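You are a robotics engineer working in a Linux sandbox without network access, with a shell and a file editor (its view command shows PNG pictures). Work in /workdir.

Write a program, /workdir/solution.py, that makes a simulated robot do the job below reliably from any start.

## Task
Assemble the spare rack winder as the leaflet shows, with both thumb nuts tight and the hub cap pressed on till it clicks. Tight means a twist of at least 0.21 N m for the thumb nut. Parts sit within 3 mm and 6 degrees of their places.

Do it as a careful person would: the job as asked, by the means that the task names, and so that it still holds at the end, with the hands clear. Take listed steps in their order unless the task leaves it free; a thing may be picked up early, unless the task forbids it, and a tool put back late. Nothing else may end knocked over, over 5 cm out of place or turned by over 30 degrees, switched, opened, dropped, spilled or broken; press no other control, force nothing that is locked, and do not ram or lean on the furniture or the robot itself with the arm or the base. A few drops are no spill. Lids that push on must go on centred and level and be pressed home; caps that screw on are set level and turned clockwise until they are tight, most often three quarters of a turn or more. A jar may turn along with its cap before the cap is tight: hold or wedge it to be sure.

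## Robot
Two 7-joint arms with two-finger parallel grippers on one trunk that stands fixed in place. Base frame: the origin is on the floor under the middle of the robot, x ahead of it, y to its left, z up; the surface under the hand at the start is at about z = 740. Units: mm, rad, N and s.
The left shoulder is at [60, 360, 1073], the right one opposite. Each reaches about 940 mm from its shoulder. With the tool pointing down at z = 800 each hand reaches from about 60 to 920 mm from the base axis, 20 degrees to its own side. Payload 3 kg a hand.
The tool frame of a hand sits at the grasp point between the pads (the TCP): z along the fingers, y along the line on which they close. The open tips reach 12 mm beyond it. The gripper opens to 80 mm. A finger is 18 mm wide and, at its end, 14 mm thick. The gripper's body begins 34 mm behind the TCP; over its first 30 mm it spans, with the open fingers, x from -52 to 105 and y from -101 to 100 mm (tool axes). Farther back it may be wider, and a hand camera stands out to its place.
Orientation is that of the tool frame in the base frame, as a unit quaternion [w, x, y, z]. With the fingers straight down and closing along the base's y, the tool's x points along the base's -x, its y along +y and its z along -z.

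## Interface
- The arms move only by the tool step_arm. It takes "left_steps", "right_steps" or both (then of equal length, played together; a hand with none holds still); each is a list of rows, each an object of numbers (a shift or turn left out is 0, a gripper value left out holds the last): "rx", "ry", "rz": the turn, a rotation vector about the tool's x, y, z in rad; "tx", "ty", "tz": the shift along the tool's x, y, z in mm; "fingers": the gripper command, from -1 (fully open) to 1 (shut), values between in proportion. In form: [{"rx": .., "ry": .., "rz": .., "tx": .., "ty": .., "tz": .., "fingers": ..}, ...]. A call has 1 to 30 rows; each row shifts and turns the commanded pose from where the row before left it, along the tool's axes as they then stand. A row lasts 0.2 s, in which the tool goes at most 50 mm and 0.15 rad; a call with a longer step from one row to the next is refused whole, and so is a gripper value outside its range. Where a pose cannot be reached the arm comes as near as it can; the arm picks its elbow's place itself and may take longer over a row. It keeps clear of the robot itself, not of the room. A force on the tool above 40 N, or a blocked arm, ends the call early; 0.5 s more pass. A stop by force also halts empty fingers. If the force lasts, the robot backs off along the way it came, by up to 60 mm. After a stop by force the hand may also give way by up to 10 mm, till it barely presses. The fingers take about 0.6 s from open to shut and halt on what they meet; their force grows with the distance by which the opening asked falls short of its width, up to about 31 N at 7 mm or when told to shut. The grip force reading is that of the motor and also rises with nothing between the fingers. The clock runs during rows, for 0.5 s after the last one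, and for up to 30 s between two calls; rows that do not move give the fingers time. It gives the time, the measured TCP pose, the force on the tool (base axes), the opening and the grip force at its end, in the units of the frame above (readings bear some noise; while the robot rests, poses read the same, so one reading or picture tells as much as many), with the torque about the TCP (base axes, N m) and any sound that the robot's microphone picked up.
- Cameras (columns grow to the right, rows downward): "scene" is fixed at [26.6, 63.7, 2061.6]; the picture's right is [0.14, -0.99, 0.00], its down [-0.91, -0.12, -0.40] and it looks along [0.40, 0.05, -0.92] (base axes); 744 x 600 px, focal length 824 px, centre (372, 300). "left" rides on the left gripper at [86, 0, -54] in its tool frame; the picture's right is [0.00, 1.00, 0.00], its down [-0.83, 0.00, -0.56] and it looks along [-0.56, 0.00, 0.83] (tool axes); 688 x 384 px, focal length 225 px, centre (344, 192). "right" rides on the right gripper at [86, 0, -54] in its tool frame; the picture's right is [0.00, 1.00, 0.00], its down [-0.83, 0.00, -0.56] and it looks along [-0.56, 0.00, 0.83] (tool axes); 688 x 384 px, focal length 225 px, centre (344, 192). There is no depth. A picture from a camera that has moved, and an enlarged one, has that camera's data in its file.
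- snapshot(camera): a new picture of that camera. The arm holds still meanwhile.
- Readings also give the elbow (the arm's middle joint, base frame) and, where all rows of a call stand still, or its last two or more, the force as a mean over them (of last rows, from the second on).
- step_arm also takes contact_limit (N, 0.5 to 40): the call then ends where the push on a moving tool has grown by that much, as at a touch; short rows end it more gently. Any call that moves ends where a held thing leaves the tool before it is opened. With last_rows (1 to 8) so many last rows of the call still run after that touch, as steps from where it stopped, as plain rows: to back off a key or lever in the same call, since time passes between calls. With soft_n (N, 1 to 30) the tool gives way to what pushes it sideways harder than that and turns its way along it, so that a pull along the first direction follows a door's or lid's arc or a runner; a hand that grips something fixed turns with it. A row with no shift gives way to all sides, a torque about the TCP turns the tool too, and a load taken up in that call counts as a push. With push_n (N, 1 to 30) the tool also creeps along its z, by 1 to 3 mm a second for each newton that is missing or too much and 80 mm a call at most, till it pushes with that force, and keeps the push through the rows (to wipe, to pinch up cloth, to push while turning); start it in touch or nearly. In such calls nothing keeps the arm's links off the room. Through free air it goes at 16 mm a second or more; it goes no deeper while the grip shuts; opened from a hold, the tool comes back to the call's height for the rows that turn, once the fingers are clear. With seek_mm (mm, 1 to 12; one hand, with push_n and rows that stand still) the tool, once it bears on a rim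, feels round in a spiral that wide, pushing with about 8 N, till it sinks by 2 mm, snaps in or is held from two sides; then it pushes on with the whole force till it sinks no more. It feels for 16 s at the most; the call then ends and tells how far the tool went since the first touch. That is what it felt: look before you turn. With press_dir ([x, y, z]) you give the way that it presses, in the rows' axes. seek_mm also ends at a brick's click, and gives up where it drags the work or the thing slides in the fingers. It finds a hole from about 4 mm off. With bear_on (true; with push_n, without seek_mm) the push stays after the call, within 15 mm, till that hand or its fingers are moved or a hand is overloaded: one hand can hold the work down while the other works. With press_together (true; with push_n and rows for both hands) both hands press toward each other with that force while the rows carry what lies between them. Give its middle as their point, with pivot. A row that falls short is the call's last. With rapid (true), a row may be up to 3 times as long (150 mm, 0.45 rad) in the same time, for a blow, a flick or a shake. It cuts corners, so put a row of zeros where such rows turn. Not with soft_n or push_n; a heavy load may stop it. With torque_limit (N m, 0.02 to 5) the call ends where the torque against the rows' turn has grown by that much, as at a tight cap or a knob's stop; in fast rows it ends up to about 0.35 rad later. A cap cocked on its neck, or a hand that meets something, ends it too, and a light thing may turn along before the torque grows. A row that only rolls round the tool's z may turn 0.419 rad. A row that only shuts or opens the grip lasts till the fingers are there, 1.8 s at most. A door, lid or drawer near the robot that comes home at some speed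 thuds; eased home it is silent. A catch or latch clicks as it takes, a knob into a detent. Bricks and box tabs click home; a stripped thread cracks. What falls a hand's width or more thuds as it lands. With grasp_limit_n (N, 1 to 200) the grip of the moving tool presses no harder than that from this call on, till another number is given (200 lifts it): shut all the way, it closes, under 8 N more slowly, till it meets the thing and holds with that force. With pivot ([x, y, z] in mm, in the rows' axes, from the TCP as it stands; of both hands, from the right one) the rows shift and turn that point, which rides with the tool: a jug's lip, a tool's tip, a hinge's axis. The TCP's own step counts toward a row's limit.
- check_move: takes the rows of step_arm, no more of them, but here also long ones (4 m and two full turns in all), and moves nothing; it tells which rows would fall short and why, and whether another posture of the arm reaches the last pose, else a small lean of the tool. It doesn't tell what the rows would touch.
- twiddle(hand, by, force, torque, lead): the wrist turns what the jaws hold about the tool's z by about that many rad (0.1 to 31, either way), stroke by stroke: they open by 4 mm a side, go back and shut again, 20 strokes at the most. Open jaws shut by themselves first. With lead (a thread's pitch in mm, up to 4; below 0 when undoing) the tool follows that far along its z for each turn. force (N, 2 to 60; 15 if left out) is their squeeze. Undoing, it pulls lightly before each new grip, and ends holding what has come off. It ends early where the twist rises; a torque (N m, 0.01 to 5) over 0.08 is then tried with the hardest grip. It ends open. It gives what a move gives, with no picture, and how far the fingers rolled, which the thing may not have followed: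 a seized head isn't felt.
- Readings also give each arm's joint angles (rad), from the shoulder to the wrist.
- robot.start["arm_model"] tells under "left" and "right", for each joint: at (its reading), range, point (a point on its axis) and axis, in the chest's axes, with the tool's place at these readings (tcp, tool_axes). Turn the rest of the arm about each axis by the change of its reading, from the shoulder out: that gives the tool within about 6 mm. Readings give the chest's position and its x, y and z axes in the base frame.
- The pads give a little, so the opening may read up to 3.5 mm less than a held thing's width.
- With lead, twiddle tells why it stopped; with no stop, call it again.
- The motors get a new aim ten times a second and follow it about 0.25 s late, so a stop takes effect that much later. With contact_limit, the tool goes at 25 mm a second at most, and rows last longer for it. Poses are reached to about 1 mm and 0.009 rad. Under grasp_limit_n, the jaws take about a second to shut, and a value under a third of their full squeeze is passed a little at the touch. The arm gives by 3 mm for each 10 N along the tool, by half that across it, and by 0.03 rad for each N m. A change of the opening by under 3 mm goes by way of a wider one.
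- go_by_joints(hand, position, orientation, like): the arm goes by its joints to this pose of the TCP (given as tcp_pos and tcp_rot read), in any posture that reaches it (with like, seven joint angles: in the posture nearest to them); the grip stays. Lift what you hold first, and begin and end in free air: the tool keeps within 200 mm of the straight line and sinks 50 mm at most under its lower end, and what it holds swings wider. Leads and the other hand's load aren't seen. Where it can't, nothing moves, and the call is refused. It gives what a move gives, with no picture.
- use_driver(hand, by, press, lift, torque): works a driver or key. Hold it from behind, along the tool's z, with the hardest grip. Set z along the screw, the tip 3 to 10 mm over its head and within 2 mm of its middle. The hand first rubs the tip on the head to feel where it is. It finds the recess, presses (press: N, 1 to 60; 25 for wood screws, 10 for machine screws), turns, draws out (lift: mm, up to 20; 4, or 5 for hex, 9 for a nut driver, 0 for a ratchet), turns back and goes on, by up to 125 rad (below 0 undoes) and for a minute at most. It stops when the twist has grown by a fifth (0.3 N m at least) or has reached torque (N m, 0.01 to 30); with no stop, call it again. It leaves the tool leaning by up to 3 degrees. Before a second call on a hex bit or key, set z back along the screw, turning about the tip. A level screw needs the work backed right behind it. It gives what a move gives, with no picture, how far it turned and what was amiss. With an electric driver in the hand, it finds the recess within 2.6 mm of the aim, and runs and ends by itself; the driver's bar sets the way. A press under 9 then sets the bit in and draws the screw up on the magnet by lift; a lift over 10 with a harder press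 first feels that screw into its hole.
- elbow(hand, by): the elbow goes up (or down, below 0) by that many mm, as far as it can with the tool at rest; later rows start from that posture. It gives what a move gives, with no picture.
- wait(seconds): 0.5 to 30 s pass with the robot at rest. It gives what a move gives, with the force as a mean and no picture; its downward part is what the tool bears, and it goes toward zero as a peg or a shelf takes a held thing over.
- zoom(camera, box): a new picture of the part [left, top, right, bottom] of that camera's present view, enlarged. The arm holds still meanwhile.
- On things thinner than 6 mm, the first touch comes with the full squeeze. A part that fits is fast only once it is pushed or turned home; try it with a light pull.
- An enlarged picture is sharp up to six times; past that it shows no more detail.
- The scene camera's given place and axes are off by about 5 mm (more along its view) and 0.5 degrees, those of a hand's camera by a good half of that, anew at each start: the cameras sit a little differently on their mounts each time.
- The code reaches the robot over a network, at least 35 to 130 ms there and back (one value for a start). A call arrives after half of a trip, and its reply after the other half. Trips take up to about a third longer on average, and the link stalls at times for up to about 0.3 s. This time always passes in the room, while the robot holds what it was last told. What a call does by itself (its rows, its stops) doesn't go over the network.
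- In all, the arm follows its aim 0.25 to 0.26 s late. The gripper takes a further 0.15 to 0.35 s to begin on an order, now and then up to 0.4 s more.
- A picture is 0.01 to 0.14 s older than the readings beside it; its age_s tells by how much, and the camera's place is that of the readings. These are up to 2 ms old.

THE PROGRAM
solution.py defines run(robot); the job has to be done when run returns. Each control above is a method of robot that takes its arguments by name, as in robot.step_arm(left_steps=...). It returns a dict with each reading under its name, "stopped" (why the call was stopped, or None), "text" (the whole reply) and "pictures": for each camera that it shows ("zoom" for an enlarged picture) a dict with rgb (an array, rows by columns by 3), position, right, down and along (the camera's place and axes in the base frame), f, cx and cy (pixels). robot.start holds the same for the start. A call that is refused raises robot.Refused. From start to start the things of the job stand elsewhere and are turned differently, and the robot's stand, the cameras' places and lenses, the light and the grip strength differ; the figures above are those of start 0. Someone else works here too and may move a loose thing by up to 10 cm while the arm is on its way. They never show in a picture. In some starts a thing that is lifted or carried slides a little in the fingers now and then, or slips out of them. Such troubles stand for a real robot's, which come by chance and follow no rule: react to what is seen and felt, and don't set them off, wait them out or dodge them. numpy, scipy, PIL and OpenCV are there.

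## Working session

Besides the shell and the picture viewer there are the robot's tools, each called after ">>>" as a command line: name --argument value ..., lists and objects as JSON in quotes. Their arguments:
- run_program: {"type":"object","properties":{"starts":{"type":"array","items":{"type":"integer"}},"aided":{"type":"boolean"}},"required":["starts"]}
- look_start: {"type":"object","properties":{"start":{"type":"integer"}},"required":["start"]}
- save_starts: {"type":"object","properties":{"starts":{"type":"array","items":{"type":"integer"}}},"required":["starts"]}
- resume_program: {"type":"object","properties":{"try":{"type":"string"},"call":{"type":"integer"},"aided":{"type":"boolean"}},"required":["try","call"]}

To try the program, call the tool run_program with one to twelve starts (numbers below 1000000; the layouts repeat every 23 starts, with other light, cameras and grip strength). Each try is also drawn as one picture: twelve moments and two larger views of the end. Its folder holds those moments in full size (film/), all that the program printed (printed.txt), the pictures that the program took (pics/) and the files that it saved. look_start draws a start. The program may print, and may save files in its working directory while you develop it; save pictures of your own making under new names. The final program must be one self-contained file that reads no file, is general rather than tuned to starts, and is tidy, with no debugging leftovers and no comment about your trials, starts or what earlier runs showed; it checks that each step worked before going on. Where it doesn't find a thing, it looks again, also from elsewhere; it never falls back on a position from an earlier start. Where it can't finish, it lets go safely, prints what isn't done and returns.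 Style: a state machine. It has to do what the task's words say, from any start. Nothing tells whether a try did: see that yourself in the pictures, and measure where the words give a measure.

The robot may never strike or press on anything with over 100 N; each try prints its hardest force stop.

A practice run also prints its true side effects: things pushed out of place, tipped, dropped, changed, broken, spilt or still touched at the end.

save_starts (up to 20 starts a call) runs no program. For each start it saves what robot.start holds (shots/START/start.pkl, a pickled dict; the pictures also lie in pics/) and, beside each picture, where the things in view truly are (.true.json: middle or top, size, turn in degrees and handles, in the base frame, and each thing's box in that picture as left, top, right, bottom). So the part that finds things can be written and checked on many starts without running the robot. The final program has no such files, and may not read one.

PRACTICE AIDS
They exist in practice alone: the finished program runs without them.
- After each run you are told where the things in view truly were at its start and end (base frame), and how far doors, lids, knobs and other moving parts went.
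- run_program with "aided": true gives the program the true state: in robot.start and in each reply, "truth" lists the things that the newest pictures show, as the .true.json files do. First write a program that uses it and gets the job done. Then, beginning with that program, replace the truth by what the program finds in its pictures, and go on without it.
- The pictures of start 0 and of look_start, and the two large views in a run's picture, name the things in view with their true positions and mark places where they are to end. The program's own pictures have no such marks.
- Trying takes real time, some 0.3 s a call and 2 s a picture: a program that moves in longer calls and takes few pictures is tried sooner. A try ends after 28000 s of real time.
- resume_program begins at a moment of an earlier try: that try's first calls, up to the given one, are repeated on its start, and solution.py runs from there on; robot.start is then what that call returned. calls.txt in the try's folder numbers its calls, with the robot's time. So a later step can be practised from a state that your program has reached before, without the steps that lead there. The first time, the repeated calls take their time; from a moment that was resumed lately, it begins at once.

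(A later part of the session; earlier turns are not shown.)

```bash
cd /workdir && cat src/c_view.py src/d_find.py
```

```text
# --------------------------------------------------------------------------
# Pictures and the fitting of shapes to their edges
# --------------------------------------------------------------------------

FLAT = np.eye(6)[:, [0, 1, 5]]


def sample(image, uv):
    """Interpolated values of an image at pixel coordinates of any array shape."""
    flat = (uv.reshape(-1, 2) - 0.5).astype(np.float32)
    rows = -(-len(flat) // 1024)
    grid = np.resize(flat, (rows * 1024, 2)).reshape(rows, 1024, 2)
    out = cv2.remap(image, grid, None, cv2.INTER_LINEAR, borderMode=cv2.BORDER_REPLICATE)
    return out.reshape(rows * 1024, -1)[:len(flat)].reshape(uv.shape[:-1] + image.shape[2:])


def camera_pose(picture):
    axes = np.array([picture[k] for k in ("right", "down", "along")], float).T
    return pose(picture["position"], Rotation.from_matrix(axes).as_matrix())


# Materials by their two log colour ratios, less those of the wooden bench.
WOOD, BEIGE, GREEN, GOLD, RED, BLUE, GREY, STEEL, OTHER, DARK, UNSEEN, EDGE = range(12)
PALETTE = [(WOOD, 0, 0), (WOOD, 0, 0.06), (BEIGE, -0.115, -0.08), (GREEN, -0.46, -0.11), (GREEN, -0.36, -0.13),
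           (GOLD, 0.05, 0.45), (GOLD, -0.1, 0.35), (RED, 0.5, -0.15), (BLUE, -0.55, -0.78), (GREY, -0.17, -0.22),
           (GREY, -0.2, -0.3), (STEEL, -0.27, -0.35), (OTHER, -0.48, -0.48)]


class Camera:
    """A hand's camera: its pose in the tool frame, its lens, and the colour it gives the bench."""

    def __init__(self, picture, tool):
        self.mount = inverse(tool) @ camera_pose(picture)
        self.f, self.middle = picture["f"], np.array([picture["cx"], picture["cy"]], float)
        self.wood, self.calibrated = None, False

    def learn_wood(self, views):
        """Takes the commonest warm colour in the views for the bench."""
        pixels = np.vstack([view.colours(1.2)[::4, ::4].reshape(-1, 3) for view in views])
        pixels = pixels[(pixels[:, 1] > 0.06) & (pixels[:, 1] < 0.4) & (pixels[:, 2] > 0.15) & (pixels[:, 2] < 0.5)]
        for _ in range(3):
            pixels = pixels[np.abs(pixels[:, 1:] - np.median(pixels[:, 1:], 0)).max(1) < 0.08]
        self.wood = np.median(pixels[pixels[:, 0] > np.median(pixels[:, 0])], 0)


class View:
    """One picture. `blockers` are (shape, pose) pairs that may hide what is looked for."""

    def __init__(self, picture, camera, tool, blockers=()):
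        self.rgb, self.camera, self.tool = np.asarray(picture["rgb"]), camera, tool
        self.f, self.middle = picture["f"], np.array([picture["cx"], picture["cy"]], float)
        self.size = np.array(self.rgb.shape[1::-1])
        self.blockers, self.cache = list(blockers), {}

    @property
    def pose(self):
        return self.tool @ self.camera.mount

    @property
    def eye(self):
        return self.pose[:3, 3]

    def project(self, points):
        local = apply(inverse(self.pose), points)
        return self.middle + self.f * local[..., :2] / np.maximum(local[..., 2:], 1e-3)

    def ray(self, uv):
        return unit(self.pose[:3, :3] @ np.append((np.asarray(uv) - self.middle) / self.f, 1))

    def scale(self, point):
        """Pixels to the millimetre at a point."""
        return self.f / max(apply(inverse(self.pose), point)[2], 1.0)

    def shows(self, points, margin=2):
        uv = self.project(points)
        seen = ((uv > margin) & (uv < self.size - margin)).all(-1)
        for shape, where in self.blockers:
            back = inverse(where)
            seen[seen] = ~shape.hides(apply(back, points[seen]), apply(back, self.eye))
        return seen

    def colours(self, blur=0.7):
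        """Log brightness and two log colour ratios, which shadows leave nearly alone."""
        key = ("colours", blur)
        if key not in self.cache:
            r, g, b = cv2.split(np.log(cv2.GaussianBlur(self.rgb.astype(np.float32), (0, 0), blur) + 10))
            self.cache[key] = cv2.merge([(r + g + b) / 3, r - g, g - b])
        return self.cache[key]

    def silhouette(self, things):
        """A mask of the pixels that the (shape, pose) pairs cover."""
        mask = np.zeros(self.rgb.shape[:2], np.uint8)
        for shape, where in things:
            for solid in shape.solids:
                uv = np.clip(self.project(apply(where, solid.corners)), -8000, 8000) - 0.5
                cv2.fillConvexPoly(mask, cv2.convexHull(np.int32(uv * 4)), 1, shift=2)
        return mask

    def materials(self):
        """The material at each pixel."""
        if "materials" not in self.cache:
            light, a, b = cv2.split(self.colours(1.2) - self.camera.wood)
            nearest = np.argmin([2 * (a - pa) ** 2 + (b - pb) ** 2 for _, pa, pb in PALETTE], 0)
            label = np.uint8([entry[0] for entry in PALETTE])[nearest]
            label[np.isin(label, (GREY, STEEL)) & (light < -0.75) | (label <= BEIGE) & (light < -1.1)] = DARK
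            label[cv2.dilate(self.silhouette(self.blockers), np.ones((9, 9))) > 0] = UNSEEN
            self.cache["materials"] = label
        return self.cache["materials"]

    def grain(self, blur):
        """The local edge direction as (cos, sin) of its doubled angle, short where edges are faint."""
        key = ("grain", blur)
        if key not in self.cache:
            image = self.colours(0.7 if blur < 2 else 1.2) * np.float32([1, 2, 2])
            gx, gy = (cv2.Sobel(image, cv2.CV_32F, *d, scale=1 / 8) for d in ((1, 0), (0, 1)))
            xx, xy, yy = ((a * b).sum(2) for a, b in ((gx, gx), (gx, gy), (gy, gy)))
            level = xx + yy + 4 * np.median(xx + yy) + 2e-4
            field = cv2.merge([(xx - yy) / level, 2 * xy / level]).astype(np.float32)
            self.cache[key] = cv2.GaussianBlur(field, (0, 0), blur)
        return self.cache[key]


def trace(shape, where, view, most=600):
    """The shape's visible edge points in a view: places, pixels, unit normals and weights."""
    index = shape.visible(apply(inverse(where), view.eye), most)
    points = apply(where, shape.points[index])
    seen = view.shows(points)
    index, points = index[seen], points[seen]
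    uv = view.project(points)
    step = view.project(points + 0.1 * shape.tangents[index] @ where[:3, :3].T) - uv
    length = np.linalg.norm(step, axis=1) / (0.1 * view.scale(apply(where, shape.centre)))
    return points, uv, unit(step[:, ::-1] * (1, -1)), shape.weights[index] * np.minimum(length, 1)


def find_edges(view, uv, normals, reach):
    """For each pixel, how far along its normal the likeliest edge lies, and how clear it is (0..1)."""
    stride = max(0.7, reach / 10)
    offsets = np.arange(-int(reach / stride) - 2, int(reach / stride) + 3) * stride
    image = view.colours(0.7 if stride < 1.2 else 1.2)
    line = uv[:, None] + offsets[:, None] * normals[:, None]
    side = 1.5 * normals[:, None, ::-1] * (1, -1)
    profile = sum(sample(image, line + k * side) for k in (-1, 0, 1)) * (np.float32([1, 2, 2]) / 3)
    slope = np.linalg.norm(profile[:, 2:] - profile[:, :-2], axis=2)
    left, mid, right = slope[:, :-2], slope[:, 1:-1], slope[:, 2:]
    clear = mid / (mid + 0.12)
    merit = np.where((mid >= left) & (mid >= right), clear, 0) * np.exp(-(offsets[2:-2] / reach) ** 2)
    pick = np.arange(len(uv)), merit.argmax(1)
    fine = 0.5 * (right[pick] - left[pick]) / np.maximum(2 * mid[pick] - left[pick] - right[pick], 1e-6)
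    return offsets[2:-2][pick[1]] + stride * np.clip(fine, -1, 1), np.where(merit[pick] > 0, clear[pick], 0)


def edge_equations(shape, where, view, reach):
    """Linear equations (mm) for the edges' misfit: points, their push directions, misfits, weights."""
    points, uv, normals, weights = trace(shape, where, view)
    if len(points) < 5:
        return np.zeros((0, 3)), np.zeros((0, 3)), np.zeros(0), np.zeros(0)
    scale = view.scale(apply(where, shape.centre))
    window = max(reach * scale, 2.0)
    offset, clear = find_edges(view, uv, normals, window)
    local = apply(inverse(view.pose), points)
    push = np.column_stack([normals, -(normals * local[:, :2]).sum(1) / local[:, 2]]) @ view.pose[:3, :3].T
    size = np.linalg.norm(push, axis=1)
    weights = weights * clear ** 2 / (1 + (offset / (0.35 * window)) ** 2)
    return points, push / size[:, None], offset * local[:, 2] / view.f / size, weights


def moved(where, step, pivot):
    """The pose after a small step (shift, rotation vector) about a pivot."""
    return pose(step[:3]) @ about(pivot, pose(rotation=from_rotvec(step[3:]))) @ where


def fit(shape, where, views, reaches, freedom=np.eye(6), doubt=np.inf, pivot=None):
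    """Draws a pose onto the edges in the views, looking as far as each of the reaches (mm) in turn.

    The columns of `freedom` are the steps allowed; `doubt` is how far the given pose may be off along each.
    """
    own_pivot = shape.centre if pivot is None else apply(inverse(where), pivot)
    damping = freedom.T @ np.diag([0.3] * 3 + [0.3 * shape.radius ** 2] * 3) @ freedom
    gone = np.zeros(freedom.shape[1])
    spring = (0.6 / (gone + doubt)) ** 2
    for reach in reaches:
        pivot = apply(where, own_pivot)
        points, push, misfit, weights = (np.concatenate(column) for column in zip(
            *[edge_equations(shape, where, view, reach) for view in views]))
        rows = np.hstack([push, np.cross(points - pivot, push)]) @ freedom
        normal = rows.T @ (rows * weights[:, None]) + damping + np.diag(spring)
        step = np.linalg.solve(normal, rows.T @ (weights * misfit) - spring * gone)
        where, gone = moved(where, freedom @ step, pivot), gone + step
    return where


def calibrate(shape, where, views, reaches):
    """Fits the cameras' mounts together with the pose of a shape that lies flat on the bench."""
    cameras = list(dict.fromkeys(view.camera for view in views))
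    for reach in reaches:
        size = 3 + 6 * len(cameras)
        normal, right = np.eye(size) * 0.3, np.zeros(size)
        for view in views:
            points, push, misfit, weights = edge_equations(shape, where, view, reach)
            rows, at, axes = np.zeros((len(points), size)), 3 + 6 * cameras.index(view.camera), view.pose[:3, :3]
            rows[:, :3] = np.hstack([push, np.cross(points - where[:3, 3], push) / 50]) @ FLAT
            rows[:, at:at + 6] = -np.hstack([push @ axes, np.cross(points - view.eye, push) @ axes / 400])
            normal += rows.T @ (rows * weights[:, None])
            right += rows.T @ (weights * misfit)
        step = np.linalg.solve(normal, right)
        where = moved(where, FLAT @ (step[:3] / (1, 1, 50)), where[:3, 3])
        for camera, change in zip(cameras, step[3:].reshape(-1, 6)):
            camera.mount = camera.mount @ pose(change[:3], from_rotvec(change[3:] / 400))
    return where


def doubled(normals):
    x, y = normals.T
    return np.column_stack([x * x - y * y, 2 * x * y])


def agreement(shape, where, views, blur=0.8):
    """How well the shape's edges lie on edges of the same direction: about 0 by chance, 1 at best."""
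    total = weight = 0.0
    for view in views:
        _, uv, normals, weights = trace(shape, where, view)
        if len(uv):
            total += weights @ (sample(view.grain(blur), uv) * doubled(normals)).sum(1)
            weight += weights.sum()
    return total / (weight + 5)


def best_shift(shape, where, views, shifts, blur):
    """The best agreement over some shifts of the pose, and that pose; blur is in mm."""
    centre = apply(where, shape.centre)
    total, weight = np.zeros(len(shifts)), 2.0
    for view in views:
        _, uv, normals, weights = trace(shape, where, view, 110)
        if len(uv):
            offsets = view.project(centre + shifts) - view.project(centre)
            grain = view.grain(2 ** round(np.log2(max(blur * view.scale(centre), 1))))
            found = sample(grain, uv + offsets[:, None]).reshape(len(shifts), -1)
            total += found @ (doubled(normals) * weights[:, None]).ravel()
            weight += weights.sum()
    return total.max() / weight, pose(shifts[total.argmax()]) @ where
# --------------------------------------------------------------------------
# Maps of the bench, made from several views
# --------------------------------------------------------------------------

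CELL = 2.0
MAP_CORNER, MAP_SIZE = np.array([250.0, -700.0]), (400, 700)
BOARD_TOP = TABLE + 9


def cells(points):
    """Row and column of the map cells under the points."""
    index = ((points[..., :2] - MAP_CORNER) / CELL).astype(int)
    return np.clip(index[..., 0], 0, MAP_SIZE[0] - 1), np.clip(index[..., 1], 0, MAP_SIZE[1] - 1)


def cell_middles(rows, columns):
    return MAP_CORNER + CELL * (np.stack([rows, columns], -1) + 0.5)


def out_of_reach():
    middles = cell_middles(*np.indices(MAP_SIZE))
    return np.hypot(middles[..., 0] - 60, np.abs(middles[..., 1]) - 360) > 915


def disc(radius):
    reach = int(radius / CELL + 0.5)
    return cv2.getStructuringElement(cv2.MORPH_ELLIPSE, (2 * reach + 1, 2 * reach + 1))


def level_to_picture(view, z):
    """The homography from map (column, row) at a height to a view's pixel indices."""
    x0, y0 = MAP_CORNER + CELL / 2
    level = np.array([[0, CELL, x0], [CELL, 0, y0], [0, 0, z], [0, 0, 1]])
    lens = np.array([[view.f, 0, view.middle[0] - 0.5], [0, view.f, view.middle[1] - 0.5], [0, 0, 1]])
    return lens @ inverse(view.pose)[:3] @ level


def on_level(view, label, z):
    """A view's labels as they fall on the map at a height."""
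    return cv2.warpPerspective(label, level_to_picture(view, z), MAP_SIZE[::-1], borderValue=UNSEEN,
                               flags=cv2.INTER_NEAREST | cv2.WARP_INVERSE_MAP)


class Scan:
    """What views show of the bench. Space is free where one sees the bare bench through it."""

    def __init__(self, views):
        self.views = views
        self.boards = self.find_boards()
        self.floor = np.where(cv2.dilate(self.boards, disc(6)) > 0, BOARD_TOP, TABLE).astype(np.float32)
        inner = cv2.erode(self.boards, disc(6))
        self.labels = []
        for view in views:
            label = view.materials().copy()
            on_board = cv2.warpPerspective(inner, level_to_picture(view, BOARD_TOP), tuple(view.size)) > 0
            bare = np.uint8((label <= GREEN) & ~(on_board & (label == WOOD)))
            _, patch, stats, _ = cv2.connectedComponentsWithStats(cv2.erode(bare, np.ones((5, 5))))
            wide = np.uint8((patch > 0) & (stats[patch, cv2.CC_STAT_AREA] > 500))
            label[(label <= GREEN) & (cv2.dilate(wide, np.ones((3, 3))) == 0)] = EDGE
            self.labels.append(label)
        self.heights, self.bare = self.carve()
        raised = np.uint8(self.heights > self.floor + 3)
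        wide = cv2.morphologyEx(raised, cv2.MORPH_OPEN, np.ones((int(84 / CELL) | 1,) * 2))
        self.furniture = (cv2.dilate(wide, disc(8)) & cv2.dilate(raised, disc(2))) > 0
        self.fringe = cv2.dilate(wide, disc(16)) > 0
        self.slices = np.array([self.slice(TABLE + z) for z in (7, 13, 19)])

    def slice(self, z):
        return np.array([on_level(view, label, z) for view, label in zip(self.views, self.labels)])

    def find_boards(self):
        votes = np.array([on_level(view, view.materials(), BOARD_TOP) for view in self.views])
        boards = np.zeros(MAP_SIZE, np.uint8)
        for material in (BEIGE, GREEN):
            mask = np.uint8((votes == material).sum(0) > 0.6 * (votes != UNSEEN).sum(0))
            outlines = cv2.findContours(cv2.morphologyEx(mask, cv2.MORPH_OPEN, disc(5)),
                                        cv2.RETR_EXTERNAL, cv2.CHAIN_APPROX_SIMPLE)[0]
            outline = max(outlines, key=cv2.contourArea, default=None)
            if outline is not None and cv2.contourArea(outline) * CELL ** 2 > 120 ** 2:
                cv2.fillConvexPoly(boards, np.int32(cv2.boxPoints(cv2.minAreaRect(outline)).round()), 1)
        return boards

    def carve(self):
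        """The height of each cell, and whether it is bare. What is too tall to see over is taken to lean back."""
        heights = np.full(MAP_SIZE, np.nan, np.float32)
        for z in TABLE + np.r_[4:64:6, 64:240:12]:
            labels = self.slice(z)
            free = (labels <= GREEN).any(0) & (z > self.floor)
            heights[free & np.isnan(heights)] = z
        heights[np.isnan(heights)] = z
        bare = heights < self.floor + 6
        rows = np.arange(MAP_SIZE[0])[:, None]
        front = np.maximum.accumulate(np.where(bare, rows, -1), 0)
        leaning = np.minimum(heights, TABLE + 15 + 1.5 * CELL * (rows - front))
        heights = np.where(bare | (front < 0), self.floor, np.where(heights > TABLE + 70, leaning, heights))
        return cv2.medianBlur(heights.astype(np.float32), 3), bare

    def share(self, materials):
        """Per cell, the share of the views that see one of the materials just above the bench."""
        hits = np.isin(self.slices, materials).sum(1)
        seen = (self.slices != UNSEEN).sum(1)
        return np.where(seen >= 2, hits / np.maximum(seen, 1), 0).max(0).astype(np.float32)


def footprint(shape, where, margin=0):
    mask = np.zeros(MAP_SIZE, np.uint8)
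    for solid in shape.solids:
        cv2.fillConvexPoly(mask, cv2.convexHull(np.int32(np.column_stack(cells(apply(where, solid.corners))[::-1]))), 1)
    return cv2.dilate(mask, disc(margin)) > 0
```

```bash
cd /workdir && cat src/e_kinds.py src/f_chart.py
```

```text
# --------------------------------------------------------------------------
# Recognition
# --------------------------------------------------------------------------

def resting(tilts, sides=(0,), step=30):
    """Rotations of a part that leans by the tilts toward some sides of its own, at all headings."""
    return [turn(EZ, yaw) @ turn(EY, tilt) @ turn(EZ, -side)
            for tilt in tilts for side in sides for yaw in np.arange(0, 360, step)]


class Kind:
    """A sort of part: its shape and colours, and groups of ways it may lie, likeliest first.

    A toothed part also has a plain shape, for pictures too coarse to show its teeth.
    """

    def __init__(self, name, shape, colours, rests=None, reversible=False, teeth=0, plain=None, span=10):
        self.name, self.shape, self.colours = name, shape, colours
        self.round, self.reversible = rests is None, reversible
        self.teeth, self.plain, self.span = teeth, plain or shape, span
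        overturned = [] if reversible else resting((120, 150)) + [turn(EY, 180)]
        self.rests = rests or [[np.eye(4)], resting((25, 55, 90)) + overturned]


METAL = (GREY, DARK)
K_PLATE = Kind("wall plate", PLATE, (STEEL, DARK), [resting([0], step=6)], span=30)
K_COVER = Kind("cover plate", COVER, METAL, [resting([0], step=6)], span=30)
K_CRANK = Kind("crank handle", CRANK, METAL, [resting([90], (90, -90), 10), resting([0], step=10)], span=45)
K_LARGE = Kind("large gear", LARGE_GEAR, (GOLD,), teeth=46, plain=Shape([rod(34.3, 0, 8), rod(12, 8, 18.6)], bore(4.3, 18.6)))
K_DRUM = Kind("wire drum", DRUM, METAL, reversible=True)
K_RATCHET = Kind("ratchet wheel", RATCHET, METAL, teeth=12, plain=Shape([rod(14.7, 0, 10), rod(7.9, 10, 26)], bore(4.4, 26)))
K_SLEEVE = Kind("spacer sleeve", SLEEVE, METAL, reversible=True)
K_SMALL = Kind("small gear", SMALL_GEAR, (GOLD,), reversible=True, teeth=14, plain=Shape([rod(12.2, 0, 20)], bore(4.4, 20)))
K_NUT = Kind("thumb nut", NUT, (GOLD,))
K_PAWL = Kind("pawl", PAWL, (RED,), [resting([0], step=20), resting([90], (80, -80, 180), 20) + resting([180, 150], step=20)])
K_CAP = Kind("hub cap", CAP, (BLUE, OTHER))
SEARCH_ORDER = [K_PLATE, K_COVER, K_LARGE, K_DRUM, K_PAWL, K_CAP, K_NUT, K_SMALL, K_RATCHET, K_SLEEVE, K_CRANK]


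def colour_match(kind, where, views):
    """The share of the kind's colours inside its silhouette, less that in a band round it."""
    counts = np.zeros((2, 2))
    for view in views:
        label, mask = view.materials(), view.silhouette([(kind.plain, where)])
        x, y, w, h = cv2.boundingRect(mask)
        band = int(np.clip(4 * view.scale(where[:3, 3]), 4, 24))
        crop = np.s_[max(y - band, 0):y + h + band, max(x - band, 0):x + w + band]
        label, mask = label[crop], mask[crop]
        near, far = (cv2.dilate(mask, np.ones((2 * r + 1,) * 2)) for r in (band // 3, band))
        for row, part in zip(counts, (mask > 0, far > near)):
            row += np.isin(label[part], kind.colours).sum(), (label[part] != UNSEEN).sum()
    inside, around = counts[:, 0] / (counts[:, 1] + 20)
    return inside - around


class Thing:
    """A part at a pose. Its likeness is about 0.4 by chance and above 1 for a clear sighting."""

    def __init__(self, kind, where, likeness=0.0, examined=False):
        self.kind, self.where, self.likeness, self.examined = kind, where, likeness, examined

    @property
    def centre(self):
        return apply(self.where, self.kind.shape.centre)

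    @property
    def corners(self):
        return apply(self.where, self.kind.shape.corners)

    @property
    def body(self):
        return self.kind.plain, self.where


def judge(kind, where, views):
    return Thing(kind, where, agreement(kind.plain, where, views) + 0.5 * colour_match(kind, where, views))


def likeliest(things):
    return max(things, key=lambda thing: thing.likeness)


def search(kind, rotations, spot, views, span, count):
    """The few poses of the kind near a spot on the bench that best match the edges there."""
    step = 2.5 if span < 20 else 5
    across = np.arange(-span, span + 1, step)
    shifts = lattice(across, across, np.arange(TABLE, BOARD_TOP + 10, 1.8 * step) - spot[2])
    found = []
    for rotation in rotations:
        centre, lowest = apply(rotation, kind.shape.centre), apply(rotation, kind.shape.corners)[:, 2].min()
        start = shift(*(spot[:2] - centre[:2]), spot[2] - lowest) @ rotation
        found.append(best_shift(kind.plain, start, views, shifts, 0.55 * step))
    return [where for _, where in sorted(found, key=lambda entry: -entry[0])[:count]]


def spots(kind, scan, taken):
    """Places where the kind's colours gather, densest first."""
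    share = scan.share(kind.colours) ** 2 * ~taken * np.where(scan.fringe, 0.6, 1)
    size = np.ptp(kind.shape.corners, axis=0)
    blur = (0.2 * size[0] if size[0] > 150 else 0.3 * size[1]) / CELL
    density = cv2.GaussianBlur(share, (0, 0), blur)
    rows, columns = np.nonzero((density == ndimage.maximum_filter(density, int(3 * blur) | 1)) & (density > 0.15))
    found = []
    for k in np.argsort(-density[rows, columns]):
        spot = np.append(cell_middles(rows[k], columns[k]), scan.floor[rows[k], columns[k]])
        if all(np.linalg.norm(spot - other) > 1.3 * kind.span for other in found):
            found.append(spot)
    return found[:10]


def nearest_views(views, point, count):
    seeing = [view for view in views if view.shows(point + lattice((-12, 12), (-12, 12), [10]), 6).sum() >= 3]
    return sorted(seeing, key=lambda view: np.linalg.norm(view.eye - point))[:count]


def sightings(kind, rotations, scan, taken):
    """The best match of the kind at each of its spots."""
    for spot in spots(kind, scan, taken):
        views = nearest_views(scan.views, spot, 4)
        if len(views) >= 2:
            starts = search(kind, rotations, spot, views[:3], kind.span, 2 if kind.round else 4)
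            yield likeliest(judge(kind, fit(kind.plain, w, views, (5, 4, 3, 2, 2, 1.5)), views) for w in starts)


def recognise(wanted, scan, taken):
    """Finds the wanted kinds (a list with repeats) outside the taken cells."""
    wanted, found, doubtful = list(wanted), [], []

    def accept(thing):
        nonlocal taken
        if thing.kind in wanted and not taken[cells(thing.centre)]:
            wanted.remove(thing.kind)
            found.append(thing)
            taken = taken | footprint(*thing.body, 5)

    for group in (0, 1):
        for kind in [kind for kind in SEARCH_ORDER if kind in wanted]:
            for thing in sightings(kind, kind.rests[group], scan, taken) if group < len(kind.rests) else ():
                accept(thing) if thing.likeness > {K_NUT: 1.1, K_CRANK: 0.7}.get(kind, 0.85) else doubtful.append(thing)
                if kind not in wanted:
                    break
    for thing in sorted(doubtful, key=lambda thing: -thing.likeness):
        if thing.likeness > 0.6:
            accept(thing)
    return found


def sharpen(kind, where, views, **limits):
    """Fits a nearly right pose closely, with the teeth in step where there are any."""
    if kind.teeth:
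        spins = np.linspace(0, 360 / kind.teeth, 8, endpoint=False)
        where = max((where @ turn(EZ, a) for a in spins), key=lambda w: agreement(kind.shape, w, views, 2))
    return fit(kind.shape, where, views, (1.2, 1, 0.7, 0.5, 0.4), **limits)


def appraise(kind, where, views):
    """The thing with its likeness by the exact shape, for enlarged views."""
    return Thing(kind, where, agreement(kind.shape, where, views, 1.5) + 0.5 * colour_match(kind, where, views))


def evidence(kind, where, views):
    """Likeness with a bonus for a pose that accounts for more edges."""
    length = sum(trace(kind.shape, where, view)[3].sum() for view in views)
    return appraise(kind, where, views).likeness + 0.3 * np.log(length + 1)


def refine(kind, starts, views):
    """The best close fit from the starts, tried again from round it lest it has caught on a shadow."""
    def best(poses):
        return max((sharpen(kind, where, views) for where in poses), key=lambda where: evidence(kind, where, views))

    where = best(starts)
    nudges = np.vstack([np.eye(6)[2:5], -np.eye(6)[2:5]]) * [0, 0, 3.5, 0.09, 0.09, 0]
    pivot = apply(where, kind.shape.centre)
    where = best([where] + [fit(kind.plain, moved(where, nudge, pivot), views, (2, 2, 1.5)) for nudge in nudges])
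    return appraise(kind, where, views)


def examine(kind, guess, floor, views):
    """The likeliest pose of the kind where close views show something like the guess."""
    spot = np.append(guess.centre[:2], floor)
    starts = [guess.where] if guess.kind is kind else []
    for rotations in kind.rests:
        starts += search(kind, rotations, spot, views, 7.5, min(5, len(rotations)))
    things = [judge(kind, fit(kind.plain, where, views, (4, 3, 3, 2, 2, 1.2)), views) for where in starts]
    things.sort(key=lambda thing: -thing.likeness)
    return refine(kind, [thing.where for thing in things[:5]], views)
# --------------------------------------------------------------------------
# What is in the hand's way
# --------------------------------------------------------------------------

def slab(outline, half_width, spacing):
    """Points round an outline in x and z that is drawn out to both sides along y."""
    outline = np.array(outline, float)
    rim = [point for a, b in zip(outline, np.roll(outline, -1, 0))
           for point in np.linspace(a, b, int(np.ceil(np.linalg.norm(b - a) / spacing)), endpoint=False)]
    across = np.linspace(-half_width, half_width, int(np.ceil(2 * half_width / spacing)) + 1)
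    return np.array([(x, y, z) for x, z in rim for y in across])


FINGER_POINTS = slab([(0, 12), (14, 12), (15, -10), (27, -27), (27, -34), (12, -34), (8, -12), (0, -10)], 9, 5)
HAND_POINTS = np.vstack(
    [slab([(19, -34), (25, -42), (31, -55), (31, -100), (-31, -100), (-31, -55), (-25, -42), (-19, -34)], 101, 10.2),
     slab([(-52, -36), (-28, -36), (-28, -80), (-52, -80)], 14, 10),
     slab([(88, -43), (105, -68), (85, -82), (35, -112), (28, -100), (68, -56)], 15, 10)]
    + [at_height(circle(52, count=18), z) for z in range(-100, -271, -17)])
WRIST_POINTS = 62 * unit(lattice((-2, -1, 0, 1, 2), (-2, -1, 0, 1, 2), [-1]))

# Margins in mm: beside and under the fingers, then beside and under the rest of the hand.
TIGHT, EASY, WIDE = (2, 1.5, 5, 4), (5, 2, 14, 10), (14, 15, 14, 15)


def finger_points(opening):
    one = FINGER_POINTS[:, [1, 0, 2]] + (0, opening / 2, 0)
    return np.vstack([one, one * (1, -1, 1)])


def carried(tools, points):
    """Where points of the tool frame are for each of some tool poses."""
    return points @ tools[..., :3, :3].swapaxes(-1, -2) + tools[..., None, :3, 3]


def raised(tools, heights):
    out = np.array(tools)
    out[..., 2, 3] += heights
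    return out


def stamp(heights, solid, where):
    """Raises the map to the upper surface of a solid."""
    rows, columns = cells(apply(where, solid.corners))
    patch = np.s_[rows.min():rows.max() + 1, columns.min():columns.max() + 1]
    normals = solid.planes[:, :3] @ where[:3, :3].T
    slope = np.where(np.abs(normals[:, 2]) < 1e-6, 1e-6, normals[:, 2])
    outside = cell_middles(*np.mgrid[patch]) @ normals[:, :2].T + solid.planes[:, 3] - normals @ where[:3, 3]
    levels = -outside / slope
    top, bottom = levels[..., slope > 0].min(-1), levels[..., slope < 0].max(-1)
    heights[patch] = np.where(top >= bottom, np.maximum(heights[patch], top), heights[patch])


class Chart:
    """The height of everything on the bench. From a pose that clears it, the way straight up is free."""

    def __init__(self, ground, bodies):
        self.heights = ground.copy()
        for shape, where in bodies:
            for solid in shape.solids:
                stamp(self.heights, solid, where)
        self.grown = {margin: cv2.dilate(self.heights, disc(margin)) for margin in (2, 5, 14)}

    def overlap(self, points, margin):
        return (self.grown[margin][cells(points)] - points[..., 2]).max(-1)

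    def under_fingers(self, tools, fingers, margins):
        return self.overlap(carried(tools, fingers), margins[0]) + margins[1]

    def under_hand(self, arm, tools, margins):
        hand = np.concatenate([carried(tools, HAND_POINTS), arm.wrist(tools)[..., None, :] + WRIST_POINTS], -2)
        return self.overlap(hand, margins[2]) + margins[3]

    def lift(self, arm, tools, fingers, margins):
        """How far each tool pose must rise to keep the margins; `fingers` are points of the tool frame."""
        return np.maximum(self.under_fingers(tools, fingers, margins), self.under_hand(arm, tools, margins))

    def crowding(self, arm, tools, fingers):
        """A cost for tool poses that leave less room than is easy."""
        return np.clip(self.lift(arm, tools, fingers, EASY), 0, 15)

    def hides(self, point, radius, eyes):
        """For each eye, by how much things outside the radius stand above its line of sight to the point."""
        lines = point + np.linspace(0.05, 0.7, 50)[:, None] * (eyes - point)[:, None]
        beyond = np.linalg.norm((lines - point)[..., :2], axis=-1) > radius
        return np.maximum((self.grown[2][cells(lines)] - lines[..., 2]) * beyond, 0).max(1)


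class Bench:
    """What is known of the bench: unnamed things as heights, the loose parts, and the winder so far."""

    def __init__(self):
        self.ground = np.full(MAP_SIZE, TABLE + 110, np.float32)
        self.floor = self.bare = self.plate = None
        self.loose = []
        self.mounted = {}  # step: the part's pose on the wall plate

    def winder(self, without=None):
        parts = [(step.kind.plain, self.plate @ where) for step, where in self.mounted.items() if step is not without]
        return [] if self.plate is None else [(PLATE, self.plate)] + parts

    def bodies(self, without=None):
        return self.winder(without) + [thing.body for thing in self.loose if thing is not without]

    def chart(self, without=None):
        return Chart(self.ground, self.bodies(without))

    def adopt(self, scan):
        """Takes the scan's heights, but for where the known bodies account for them."""
        self.ground, self.floor, self.bare = scan.heights.copy(), scan.floor, scan.bare
        for shape, where in self.bodies():
            self.clear(shape, where, 25 if shape is PLATE else 10)

    def clear(self, shape, where, margin):
        patch = footprint(shape, where, margin)
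        self.ground[patch] = self.floor[patch]

    def free_spots(self, arms):
        """Places that both arms reach, with level bench all round and far from its edge, best first."""
        top = ndimage.binary_fill_holes(self.bare)
        level = cv2.morphologyEx(self.floor, cv2.MORPH_GRADIENT, disc(2)) == 0
        free = top & level & (self.chart().heights <= self.floor + 1)
        rows, columns = (index[::10, ::10].ravel() for index in np.indices(MAP_SIZE))
        room, inland = (CELL * ndimage.distance_transform_edt(np.pad(mask, 1))[rows + 1, columns + 1] for mask in (free, top))
        spots = np.column_stack([cell_middles(rows, columns), self.floor[rows, columns]])
        hands = np.array([hand_down(spot + 20 * EZ) for spot in spots])
        stretch = np.max([arm.stretch(hands) for arm in arms], 0)
        cost = np.maximum(stretch - 620, 0) + 3 * np.maximum(75 - room, 0) + np.maximum(150 - inland, 0) + 0.05 * stretch
        cost[room < 35] = np.inf
        return [spots[k] for k in np.argsort(cost)[:12:4] if cost[k] < np.inf]
```

```bash
cd /workdir && cat src/g_arm.py src/h_plan.py
```

```text
# --------------------------------------------------------------------------
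# The arms
# --------------------------------------------------------------------------

class Trouble(Exception):
    """Something did not go as planned."""


class Stuck(Trouble):
    """An arm did not get where it was sent."""


class Link:
    """The robot, with its latest readings."""

    def __init__(self, robot):
        self.robot, self.now = robot, robot.start

    def call(self, control, **arguments):
        try:
            reply = getattr(self.robot, control)(**arguments)
        except self.robot.Refused as refusal:
            raise Trouble(f"{control} was refused: {refusal}") from refusal
        if "left_tcp_pos" in reply:
            self.now = reply
        return reply


PAUSE = {"tx": 0.0}
FULLY_OPEN = 80.0


def fingers_row(opening):
    return {"fingers": float(np.clip(1 - 2 * opening / FULLY_OPEN, -1, 1))}


def rows_through(poses, stride, sweep=0.14):
    """Rows of at most stride (mm) and sweep (rad) through the poses; a repeated pose makes a pause."""
    rows = []
    for here, there in zip(poses, poses[1:]):
        way, spin = (there - here)[:3, 3], to_rotvec(inverse(here) @ there)
        count = int(np.ceil(max(1, np.linalg.norm(way) / stride, np.linalg.norm(spin) / sweep)))
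        for k in range(count):
            step = way @ here[:3, :3] @ from_rotvec(spin * k / count)
            rows.append(dict(zip(("tx", "ty", "tz", "rx", "ry", "rz"), (np.r_[step, spin] / count).tolist())))
    return rows


def dot(a, b):
    return (a * b).sum(-1)


def tilt_of(axes):
    return np.degrees(np.arccos(np.clip(axes[..., 2], -1, 1)))


class Arm:
    """One arm and its camera. `load` has the points of what it carries, in the tool frame."""

    def __init__(self, link, name):
        self.link, self.name = link, name
        self.side = 1 if name == "left" else -1
        self.shoulder = np.array([60.0, 360 * self.side, 1073])
        self.rest = hand_down((380, 520 * self.side, 1020))
        self.posture = self.read("joint angles").tolist()
        self.camera = Camera(link.now["pictures"][name], self.tool)
        self.load = np.zeros((0, 3))

    def read(self, reading):
        return np.array(self.link.now[f"{self.name}_{reading}"], float)

    @property
    def tool(self):
        return pose(self.read("tcp_pos"), Rotation.from_quat(np.roll(self.read("tcp_rot"), -1)).as_matrix())

    @property
    def opening(self):
        return float(self.read("opening"))

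    # Reach, for any array of tool poses

    def wrist_offset(self, tools):
        """The point on the tool's axis beside the wrist, and the direction from there to the wrist."""
        z = tools[..., :3, 2]
        root = tools[..., :3, 3] - 215 * z
        back = unit((self.shoulder - root) * (1, 1, 0))
        return root, back - (z - EZ) * (dot(z, back) / (1 - z[..., 2] + 1e-9))[..., None]

    def wrist(self, tools):
        root, back = self.wrist_offset(tools)
        return root + 88 * back

    def stretch(self, tools):
        return np.linalg.norm(self.wrist(tools) - self.shoulder, axis=-1)

    def twist(self, tools):
        """About how far the last joint is from the middle of its range."""
        back = self.wrist_offset(tools)[1]
        return wrap(np.degrees(np.arctan2(dot(back, tools[..., :3, 1]), dot(back, tools[..., :3, 0]))) + 45 * self.side)

    def strain(self, tools):
        """A cost for awkward poses, infinite for those out of reach."""
        stretch, twist, tilt = self.stretch(tools), np.abs(self.twist(tools)), tilt_of(-tools[..., :3, 2])
        cost = 0.4 * np.maximum(np.abs(stretch - 480) - 190, 0) + 0.25 * np.maximum(twist - 100, 0) + 0.15 * tilt
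        return np.where((stretch > 708) | (stretch < 220) | (twist > 150) | (tilt > 65), np.inf, cost)

    def can_follow(self, poses):
        """Asks the robot whether it can go through the poses from where it is."""
        keep = np.unique(np.linspace(0, len(poses) - 1, 30).round().astype(int))
        rows = rows_through([self.tool] + [poses[k] for k in keep], np.inf, np.inf)
        try:
            return "every row is in reach" in self.link.call("check_move", **{f"{self.name}_steps": rows})
        except Trouble:
            return False

    # Paths

    def blend(self, start, goal, stride, sweep):
        """Poses on a straight line between two poses that keep the last joint within its range."""
        twists = self.twist(np.array([start, goal]))
        spin = np.abs(twists[1] - twists[0]) + 2 * angle_between(start[:3, 2], goal[:3, 2])
        count = int(max(np.linalg.norm((goal - start)[:3, 3]) / stride, np.radians(spin) / sweep)) + 2
        poses = []
        for between, twist in zip(np.linspace(start, goal, count), np.linspace(*twists, count)):
            tilted = pose(between[:3, 3]) @ swing(-EZ, unit(between[:3, 2])) @ hand_down((0, 0, 0))
            poses.append(tilted @ turn(EZ, self.twist(tilted) - twist))
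        return np.array(poses)

    def outline(self, *openings):
        return np.vstack([self.load] + [finger_points(opening) for opening in openings])

    def above(self, tool, chart, opening, least=0.0):
        """The pose straight over a tool pose from which the hand and its load may travel."""
        return raised(tool, max(least, chart.lift(self, tool, self.outline(opening), WIDE)))

    def route(self, start, goal, chart, opening):
        """The poses of a level way high over everything between two poses."""
        points = self.outline(self.opening, (self.opening + opening) / 2, opening)
        fine = self.blend(start, goal, 20, 0.1)
        low = TABLE + 70 - carried(fine, points)[..., 2].min(-1)
        cruise = (fine[:, 2, 3] + np.maximum(chart.lift(self, fine, points, WIDE), low)).max()
        poses = self.blend(start, goal, 40, 0.125)
        poses[:, 2, 3] = np.linspace(max(start[2, 3], cruise), max(goal[2, 3], cruise), len(poses))
        return list(poses)

    # Motion

    def play(self, rows, **options):
        """Runs rows and tells whether a limit among the options ended them early."""
        for first in range(0, len(rows), 30):
            reply = self.link.call("step_arm", **{f"{self.name}_steps": rows[first:first + 30]}, **options)
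            if reply["stopped"]:
                if not options:
                    raise Trouble(f"the {self.name} arm was stopped: {reply['stopped']}")
                return True
        return False

    def go(self, goal, stride=20, **options):
        return self.play(rows_through([self.tool, goal], stride) + [PAUSE], **options)

    def rise(self, height):
        if height > 1:
            self.go(raised(self.tool, height), stride=15)

    def lower(self, depth, limit):
        """Goes straight down, and tells whether a touch of that many newtons stopped it."""
        return depth > 0.5 and self.go(raised(self.tool, -depth), stride=5, contact_limit=limit)

    def travel(self, goal, chart, opening=None):
        """Goes up, across and down to a pose, setting the fingers on the way if an opening is given."""
        start = self.tool
        way = self.route(start, goal, chart, self.opening if opening is None else opening)
        rows = rows_through([start, way[0]], 25) + [PAUSE] if way[0][2, 3] > start[2, 3] + 1 else []
        across = rows_through(way, 48, 0.145)
        if opening is not None:
            across[0].update(fingers_row(opening))
        down = [PAUSE] + rows_through([way[-1], goal], 25) if way[-1][2, 3] > goal[2, 3] + 1 else []
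        self.play(rows + across + down + [PAUSE] * 2)
        if self.is_off(goal):
            self.go(goal)
        if self.is_off(goal):
            raise Stuck(f"the {self.name} arm fell short")

    def is_off(self, goal):
        return np.linalg.norm((goal - self.tool)[:3, 3]) > 8 or turn_between(goal, self.tool) > 4

    def settle(self, goal):
        """Closes in on a near pose. The arm answers to whole millimetres and half degrees."""
        for _ in range(4):
            tool = self.tool
            error, askew = (goal - tool)[:3, 3], turn_between(goal, tool) > 0.6
            error[np.abs(error) < (0.62, 0.62, 1.2)] = 0
            if not (askew or error.any()):
                return
            self.go(pose(tool[:3, 3] + error.round(), (goal if askew else tool)[:3, :3]))
        if self.is_off(goal):
            raise Stuck(f"the {self.name} arm fell short")

    def grip(self, opening):
        self.play([fingers_row(opening)])

    def seek(self):
        """Feels round for the post with the held part bearing on its tip."""
        down = -EZ @ self.tool[:3, :3]
        self.play([PAUSE] * 3, push_n=6, seek_mm=4, press_dir=down.round(4).tolist())

    def park(self, chart):
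        if self.is_off(self.rest):
            self.travel(self.rest, chart, FULLY_OPEN)

    def unwind(self):
        """Returns by the joints to the resting pose, in the posture that the arm began with."""
        self.rise(980 - self.tool[2, 3])
        quaternion = np.roll(Rotation.from_matrix(self.rest[:3, :3]).as_quat(), 1)
        self.link.call("go_by_joints", hand=self.name, position=self.rest[:3, 3].tolist(),
                       orientation=quaternion.tolist(), like=self.posture)

    # Sight

    def snapshot(self):
        picture = self.link.call("snapshot", camera=self.name)["pictures"][self.name]
        return View(picture, self.camera, self.tool, hand_parts(self.tool, self.opening))

    def look(self, shape, where, margin, others=()):
        """An enlarged view of a shape with a margin (mm) round it, among other bodies that may hide it."""
        eye = self.tool @ self.camera.mount
        points = apply(where, shape.sample)
        local = apply(inverse(eye), (points[:, None] + margin * np.vstack([np.eye(3), -np.eye(3)])).reshape(-1, 3))
        uv = self.camera.middle + self.camera.f * local[:, :2] / np.maximum(local[:, 2:], 20)
        low = np.clip(uv.min(0), 0, 2 * self.camera.middle - 30)
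        high = np.clip(uv.max(0), low + 30, 2 * self.camera.middle)
        picture = self.link.call("zoom", camera=self.name, box=np.r_[low, high].astype(int).tolist())["pictures"]["zoom"]
        before = [(other, at) for other, at in others
                  if other.hides(apply(inverse(at), points), apply(inverse(at), eye[:3, 3])).any()]
        return View(picture, self.camera, self.tool, hand_parts(self.tool, self.opening) + before)

    def viewpoint(self, point, radius, chart, slant, earlier=(), apart=35):
        """The best pose to see a point from, at about a slant and at an angle apart from the earlier views."""
        tools = []
        for yaw, pitch, lean in itertools.product(range(0, 360, 15), (0, -15), (15, 25, 35, 45, 52)):
            hand = hand_down((0, 0, 0), yaw, pitch)
            eye = point + 170 * (EZ - np.tan(np.radians(lean)) * turn(EZ, yaw)[:3, 0])
            tools.append(pose(eye - apply(hand, self.camera.mount[:3, 3])) @ hand)
        lift = np.maximum(chart.lift(self, np.array(tools), self.outline(FULLY_OPEN), WIDE), 0)
        tools = raised(tools, lift)
        eyes = (tools @ self.camera.mount)[:, :3, 3]
        lines = unit(eyes - point)
        cost = self.strain(tools) + 0.2 * lift + 0.5 * np.abs(tilt_of(lines) - slant)
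        cost += chart.hides(point, radius, eyes) + 0.04 * np.abs(self.twist(tools) - self.twist(self.tool))
        for view in earlier:
            cost += 2 * np.maximum(apart - np.degrees(np.arccos(np.minimum(lines @ unit(view.eye - point), 1))), 0)
        if cost.min() == np.inf:
            raise Trouble(f"the {self.name} arm finds no place to look from")
        return tools[cost.argmin()]
# --------------------------------------------------------------------------
# The leaflet, and the planning of grasps
# --------------------------------------------------------------------------

class Step:
    """A part goes over a post to a height on the wall plate, turned to a spin where that matters.

    Its gates are the heights of the tips that its bores must pass on the way down.
    """

    def __init__(self, kind, post, seat, spin=None, gates=None):
        self.kind, self.post, self.spin = kind, post, spin
        x, y, _, tip = POSTS.get(post, (0, 0, 0, 0))
        self.place, self.gates = shift(x, y, seat) @ turn(EZ, spin or 0), gates or [tip]
        self.seat = seat

    def __str__(self):
        return f"{self.kind.name} on the {self.post}"


PAWL_STEP, CRANK_STEP = Step(K_PAWL, "pin", 8, spin=160), Step(K_CRANK, "shaft", 63.3, spin=40)
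CAP_STEP = Step(K_CAP, "shaft", 93.2)
# A step that comes up a second time is checked again: later work may have turned the part.
AGENDA = [Step(K_RATCHET, "shaft", 8), PAWL_STEP, Step(K_DRUM, "axle", 8), Step(K_DRUM, "axle", 22),
          Step(K_LARGE, "axle", 36), Step(K_SMALL, "shaft", 34),
          Step(K_SLEEVE, "left stud", 8), Step(K_SLEEVE, "right stud", 8), PAWL_STEP,
          Step(K_COVER, "sleeves", 55.3, spin=0, gates=[104, 76.5]),
          Step(K_NUT, "left stud", 63.3), Step(K_NUT, "right stud", 63.3), CRANK_STEP, CAP_STEP, CRANK_STEP, PAWL_STEP]
THREAD_START = 71.0

class Hold:
    """A way to hold a part: across a width, on a stretch (span) of the z axis of a frame on the part.

    The point `at` on that line lies `depth` beyond the TCP. The fingers must stay off the solids to `avoid`.
    A square hold closes along the frame's y, any other from all round.
    """

    def __init__(self, width, span, at, depth, avoid=(), frame=np.eye(4), square=False, most_lean=180, cost=0):
        self.width, self.span, self.at, self.depth, self.avoid = width, span, at, depth, avoid
        self.frame, self.square, self.most_lean, self.cost = frame, square, most_lean, cost
        self.point = apply(frame, at * EZ)


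HOLDS = {
    K_RATCHET: [Hold(15.8, (10, 26), 19, 5, avoid=[0]), Hold(30, (0, 10), 6, 8, cost=40)],
    K_PAWL: [Hold(13.9, (0, 20), 14, 8, avoid=[1]),
             Hold(19.8, (-3, 20), 2, 8, frame=shift(z=10) @ turn(EY, 90) @ turn(EZ, 90), square=True, cost=60)],
    K_DRUM: [Hold(54, (0, 14), 7, 7)],
    K_LARGE: [Hold(24, (8, 19), 14.5, 7.5, avoid=[0]), Hold(70, (0, 8), 5, 9, cost=50)],
    K_SMALL: [Hold(24.5, (0, 20), 12, 6)],
    K_SLEEVE: [Hold(17.8, (0, 47), 38, 5)],
    K_COVER: [Hold(44, (0, 8), 4, 6, frame=shift(x), square=True, most_lean=31, cost=abs(x) / 5) for x in (0, -10, 10)],
    K_NUT: [Hold(27, (5, 15), 10.5, 7)],
    K_CRANK: [Hold(20, (0, 30), 24, 7, square=True, most_lean=19),
              Hold(18, (36, 68), 52, 4, avoid=[1], frame=shift(80), cost=25),
              Hold(20, (0, 30), 12, 4, avoid=[1], cost=35),
              Hold(8, (20, 66), 43, 7, avoid=[0, 2], frame=shift(z=26) @ turn(EY, 90) @ turn(EZ, 90), square=True, cost=20)],
    K_CAP: [Hold(20.8, (0, 13), 7.5, 8)],
}
RELEASE_GAP = 5

# `held` is the part's pose in the tool frame.
Grasp = namedtuple("Grasp", "cost arm tool opening hold lean held")
# Where the tool lets go, and the step that this serves, or None on the bench.
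Placing = namedtuple("Placing", "cost tool step spin")


def turns(axis, angles):
    return np.array([turn(axis, angle) for angle in angles])


def approaches(frame, hold):
    """Tool poses from above for a hold on the z of a frame, with their leans from that axis and their slides."""
    spins = (0, 180) if hold.square else heading(frame[2]) + np.arange(0, 360, 15)
    leans = [lean for lean in range(-174, 181, 6) if abs(lean) <= hold.most_lean]
    slides = (0, 2) if frame[2, 2] > 0.98 else (-9, -4, 0, 2, 4, 6, 8, 10)
    tools = (frame @ np.array([shift(z=hold.at + slide) for slide in slides])[:, None, None] @ turns(EZ, spins)[:, None]
             @ turns(EY, 180 + np.array(leans)) @ shift(z=-hold.depth)).reshape(-1, 4, 4)
    keep = (tilt_of(-tools[:, :3, 2]) < 52) & (np.abs(tools[:, 2, 1]) < 0.3)
    slides, _, leans = lattice(slides, spins, leans)[keep].T
    return tools[keep], leans, slides


def purchase(hold, tools):
    """The length of the hold's line that lies well within the pads, for tool poses in the hold's frame."""
    line = np.arange(hold.span[0] + 0.25, hold.span[1], 0.5)[:, None] * EZ
    x, _, z = np.moveaxis((line - tools[:, None, :3, 3]) @ tools[:, :3, :3], -1, 0)
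    return 0.5 * ((np.abs(x) < 7.8) & (z > -9) & (z < 10.8)).sum(-1)


def fouls(kind, where, hold, tool, opening):
    """Whether the fingers would meet another portion of the part, coming down or closing."""
    coming = [apply(raised(tool, height), finger_points(opening)) for height in (0, 7, 14)]
    points = apply(inverse(where), np.vstack(coming + [apply(tool, finger_points(hold.width))]))
    solids = [kind.plain.solids[k] for k in hold.avoid]
    return any((points @ solid.planes[:, :3].T + solid.planes[:, 3]).max(1).min() < 1.2 for solid in solids)


def grasps(arms, thing, chart, around, shunned=()):
    """The grasps on a thing, cheapest first; `around` is the chart without it.

    Shunned are (arm, tool pose) pairs that went wrong.
    """
    kind, found = thing.kind, []
    flips = [np.eye(4)] + [about(kind.shape.centre, turn(EX, 180))] * kind.reversible
    for arm, flip, hold, gap in itertools.product(arms, flips, HOLDS[kind], (8, 4.5)):
        where, opening = thing.where @ flip, min(hold.width + 2 * gap, FULLY_OPEN)
        if kind.reversible and where[2, 2] < -0.5:
            continue
        frame, fingers = where @ hold.frame, finger_points(opening)
        tools, leans, slides = approaches(frame, hold)
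        keep = arm.strain(tools) < np.inf
        tools, leans, slides = tools[keep], leans[keep], slides[keep]
        lift = np.maximum(np.maximum(around.under_fingers(tools, fingers, TIGHT), chart.under_hand(arm, tools, TIGHT)), 0)
        tools = raised(tools, lift)
        length = purchase(hold, inverse(frame) @ tools)
        cost = (hold.cost + 4 * (8 - gap) + 0.5 * np.abs(leans) * (not hold.square or frame[2, 2] > 0.5)
                + 0.7 * np.abs(slides) + lift + 4 * np.maximum(9 - length, 0) + 50 * np.abs(tools[:, 2, 1])
                + arm.strain(tools) + around.crowding(arm, tools, fingers))
        for k in np.flatnonzero((length >= 4) & (cost < np.inf)):
            if not (hold.avoid and fouls(kind, where, hold, tools[k], opening)):
                failures = sum(other is arm and turn_between(tool, tools[k]) < 25 for other, tool in shunned)
                found.append(Grasp(cost[k] + 50 * failures, arm, tools[k], opening, hold, leans[k], inverse(tools[k]) @ where))
    return sorted(found, key=by_cost)


def by_cost(option):
    return option[0]


def release_opening(hold):
    return min(hold.width + 2 * RELEASE_GAP, FULLY_OPEN)


def mountings(grasp, step, plate, chart):
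    """Ways to put the grasped part on its post. It is let go as low as the hand can come."""
    arm, kind, fingers = grasp.arm, step.kind, finger_points(release_opening(grasp.hold))
    if kind is K_CAP and abs(grasp.lean) > 19:
        return []
    spins = np.arange(-165, 181, 15) if kind.round or kind is K_CRANK else np.zeros(1)
    tools = plate @ step.place @ turns(EZ, spins) @ inverse(grasp.held)
    strain = np.maximum(arm.strain(tools), arm.strain(raised(tools, step.gates[0] + 25 - step.seat)))
    spins, tools, strain = (values[strain < np.inf] for values in (spins, tools, strain))
    least = {K_NUT: THREAD_START - 1.5 - step.seat}.get(kind, 0)
    most = {K_NUT: least + 2, K_CAP: 0}.get(kind, step.gates[-1] - 8 - step.seat)
    lift = np.maximum(chart.lift(arm, tools, fingers, TIGHT), least)
    easy = np.clip(chart.lift(arm, tools, fingers, EASY), lift, np.minimum(lift + 8, most))
    tools = raised(tools, easy)
    cost = strain + 0.25 * easy + 2 * chart.crowding(arm, tools, fingers)
    cost += 0.03 * np.abs(arm.twist(tools) - arm.twist(grasp.tool))
    if kind is K_CRANK:
        cost += 0.1 * np.abs(spins) + 25 * (spins != 0)
    return [Placing(cost[k], tools[k], step, spins[k]) for k in np.flatnonzero(lift <= most)]


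def set_downs(grasp, kind, spots, chart):
    """Ways to put the grasped part on free spots of the bench: upright if it can be, else on its side."""
    arm, fingers, found = grasp.arm, finger_points(release_opening(grasp.hold)), []
    hands = np.array([hand_down((0, 0, 0), yaw, pitch) for yaw in range(0, 360, 30) for pitch in range(-60, 61, 6)])
    parts = hands @ grasp.held
    tilt = tilt_of(parts[:, :3, 2])
    if kind.reversible:
        tilt = np.minimum(tilt, 180 - tilt)
    unrest = np.minimum(2 * tilt, 90 + np.abs(tilt - 90))
    foot = carried(parts, kind.shape.centre[None])[:, 0]
    foot[:, 2] = carried(parts, kind.shape.corners)[..., 2].min(-1)
    for spot in spots:
        tools = hands.copy()
        tools[:, :3, 3] = spot - foot
        blocked = chart.overlap(carried(tools @ grasp.held, kind.shape.sample), 14) > 1
        lift = np.maximum(chart.lift(arm, tools, fingers, TIGHT), 0) + 100 * blocked
        tools = raised(tools, lift)
        cost = unrest + 5 * lift + arm.strain(tools) + chart.crowding(arm, tools, fingers)
        cost += 0.03 * np.abs(arm.twist(tools) - arm.twist(grasp.tool))
        found += [Placing(cost[k], tools[k], None, 0) for k in np.flatnonzero((cost < np.inf) & (lift < 15))]
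    return found


def distinct(options, sector):
    """The cheapest grasp for each arm, hold, lean and sector of the last joint."""
    groups = {}
    for grasp in options:
        groups.setdefault((grasp.arm, grasp.hold, grasp.lean, (grasp.arm.twist(grasp.tool) + 180) // sector), grasp)
    return list(groups.values())


def plans(options, step, bench, arms):
    """(cost, grasp, placing), cheapest first: straight onto the post, or to the bench for a better grasp."""
    chart, detour = bench.chart(), 80
    found = sorted(((grasp.cost + placing.cost, grasp, placing)
                    for grasp in distinct(options, 60 if step.kind.round else 10)[:400]
                    for placing in mountings(grasp, step, bench.plate, chart)), key=by_cost)
    while found and found[0][0] < options[0].cost + detour:
        yield found.pop(0)
    spots = bench.free_spots(arms)[:1]
    found += [(grasp.cost + placing.cost + detour, grasp, placing) for grasp in distinct(options, 120)[:60]
              for placing in sorted(set_downs(grasp, step.kind, spots, chart), key=by_cost)[:4]]
    yield from sorted(found, key=by_cost)
```

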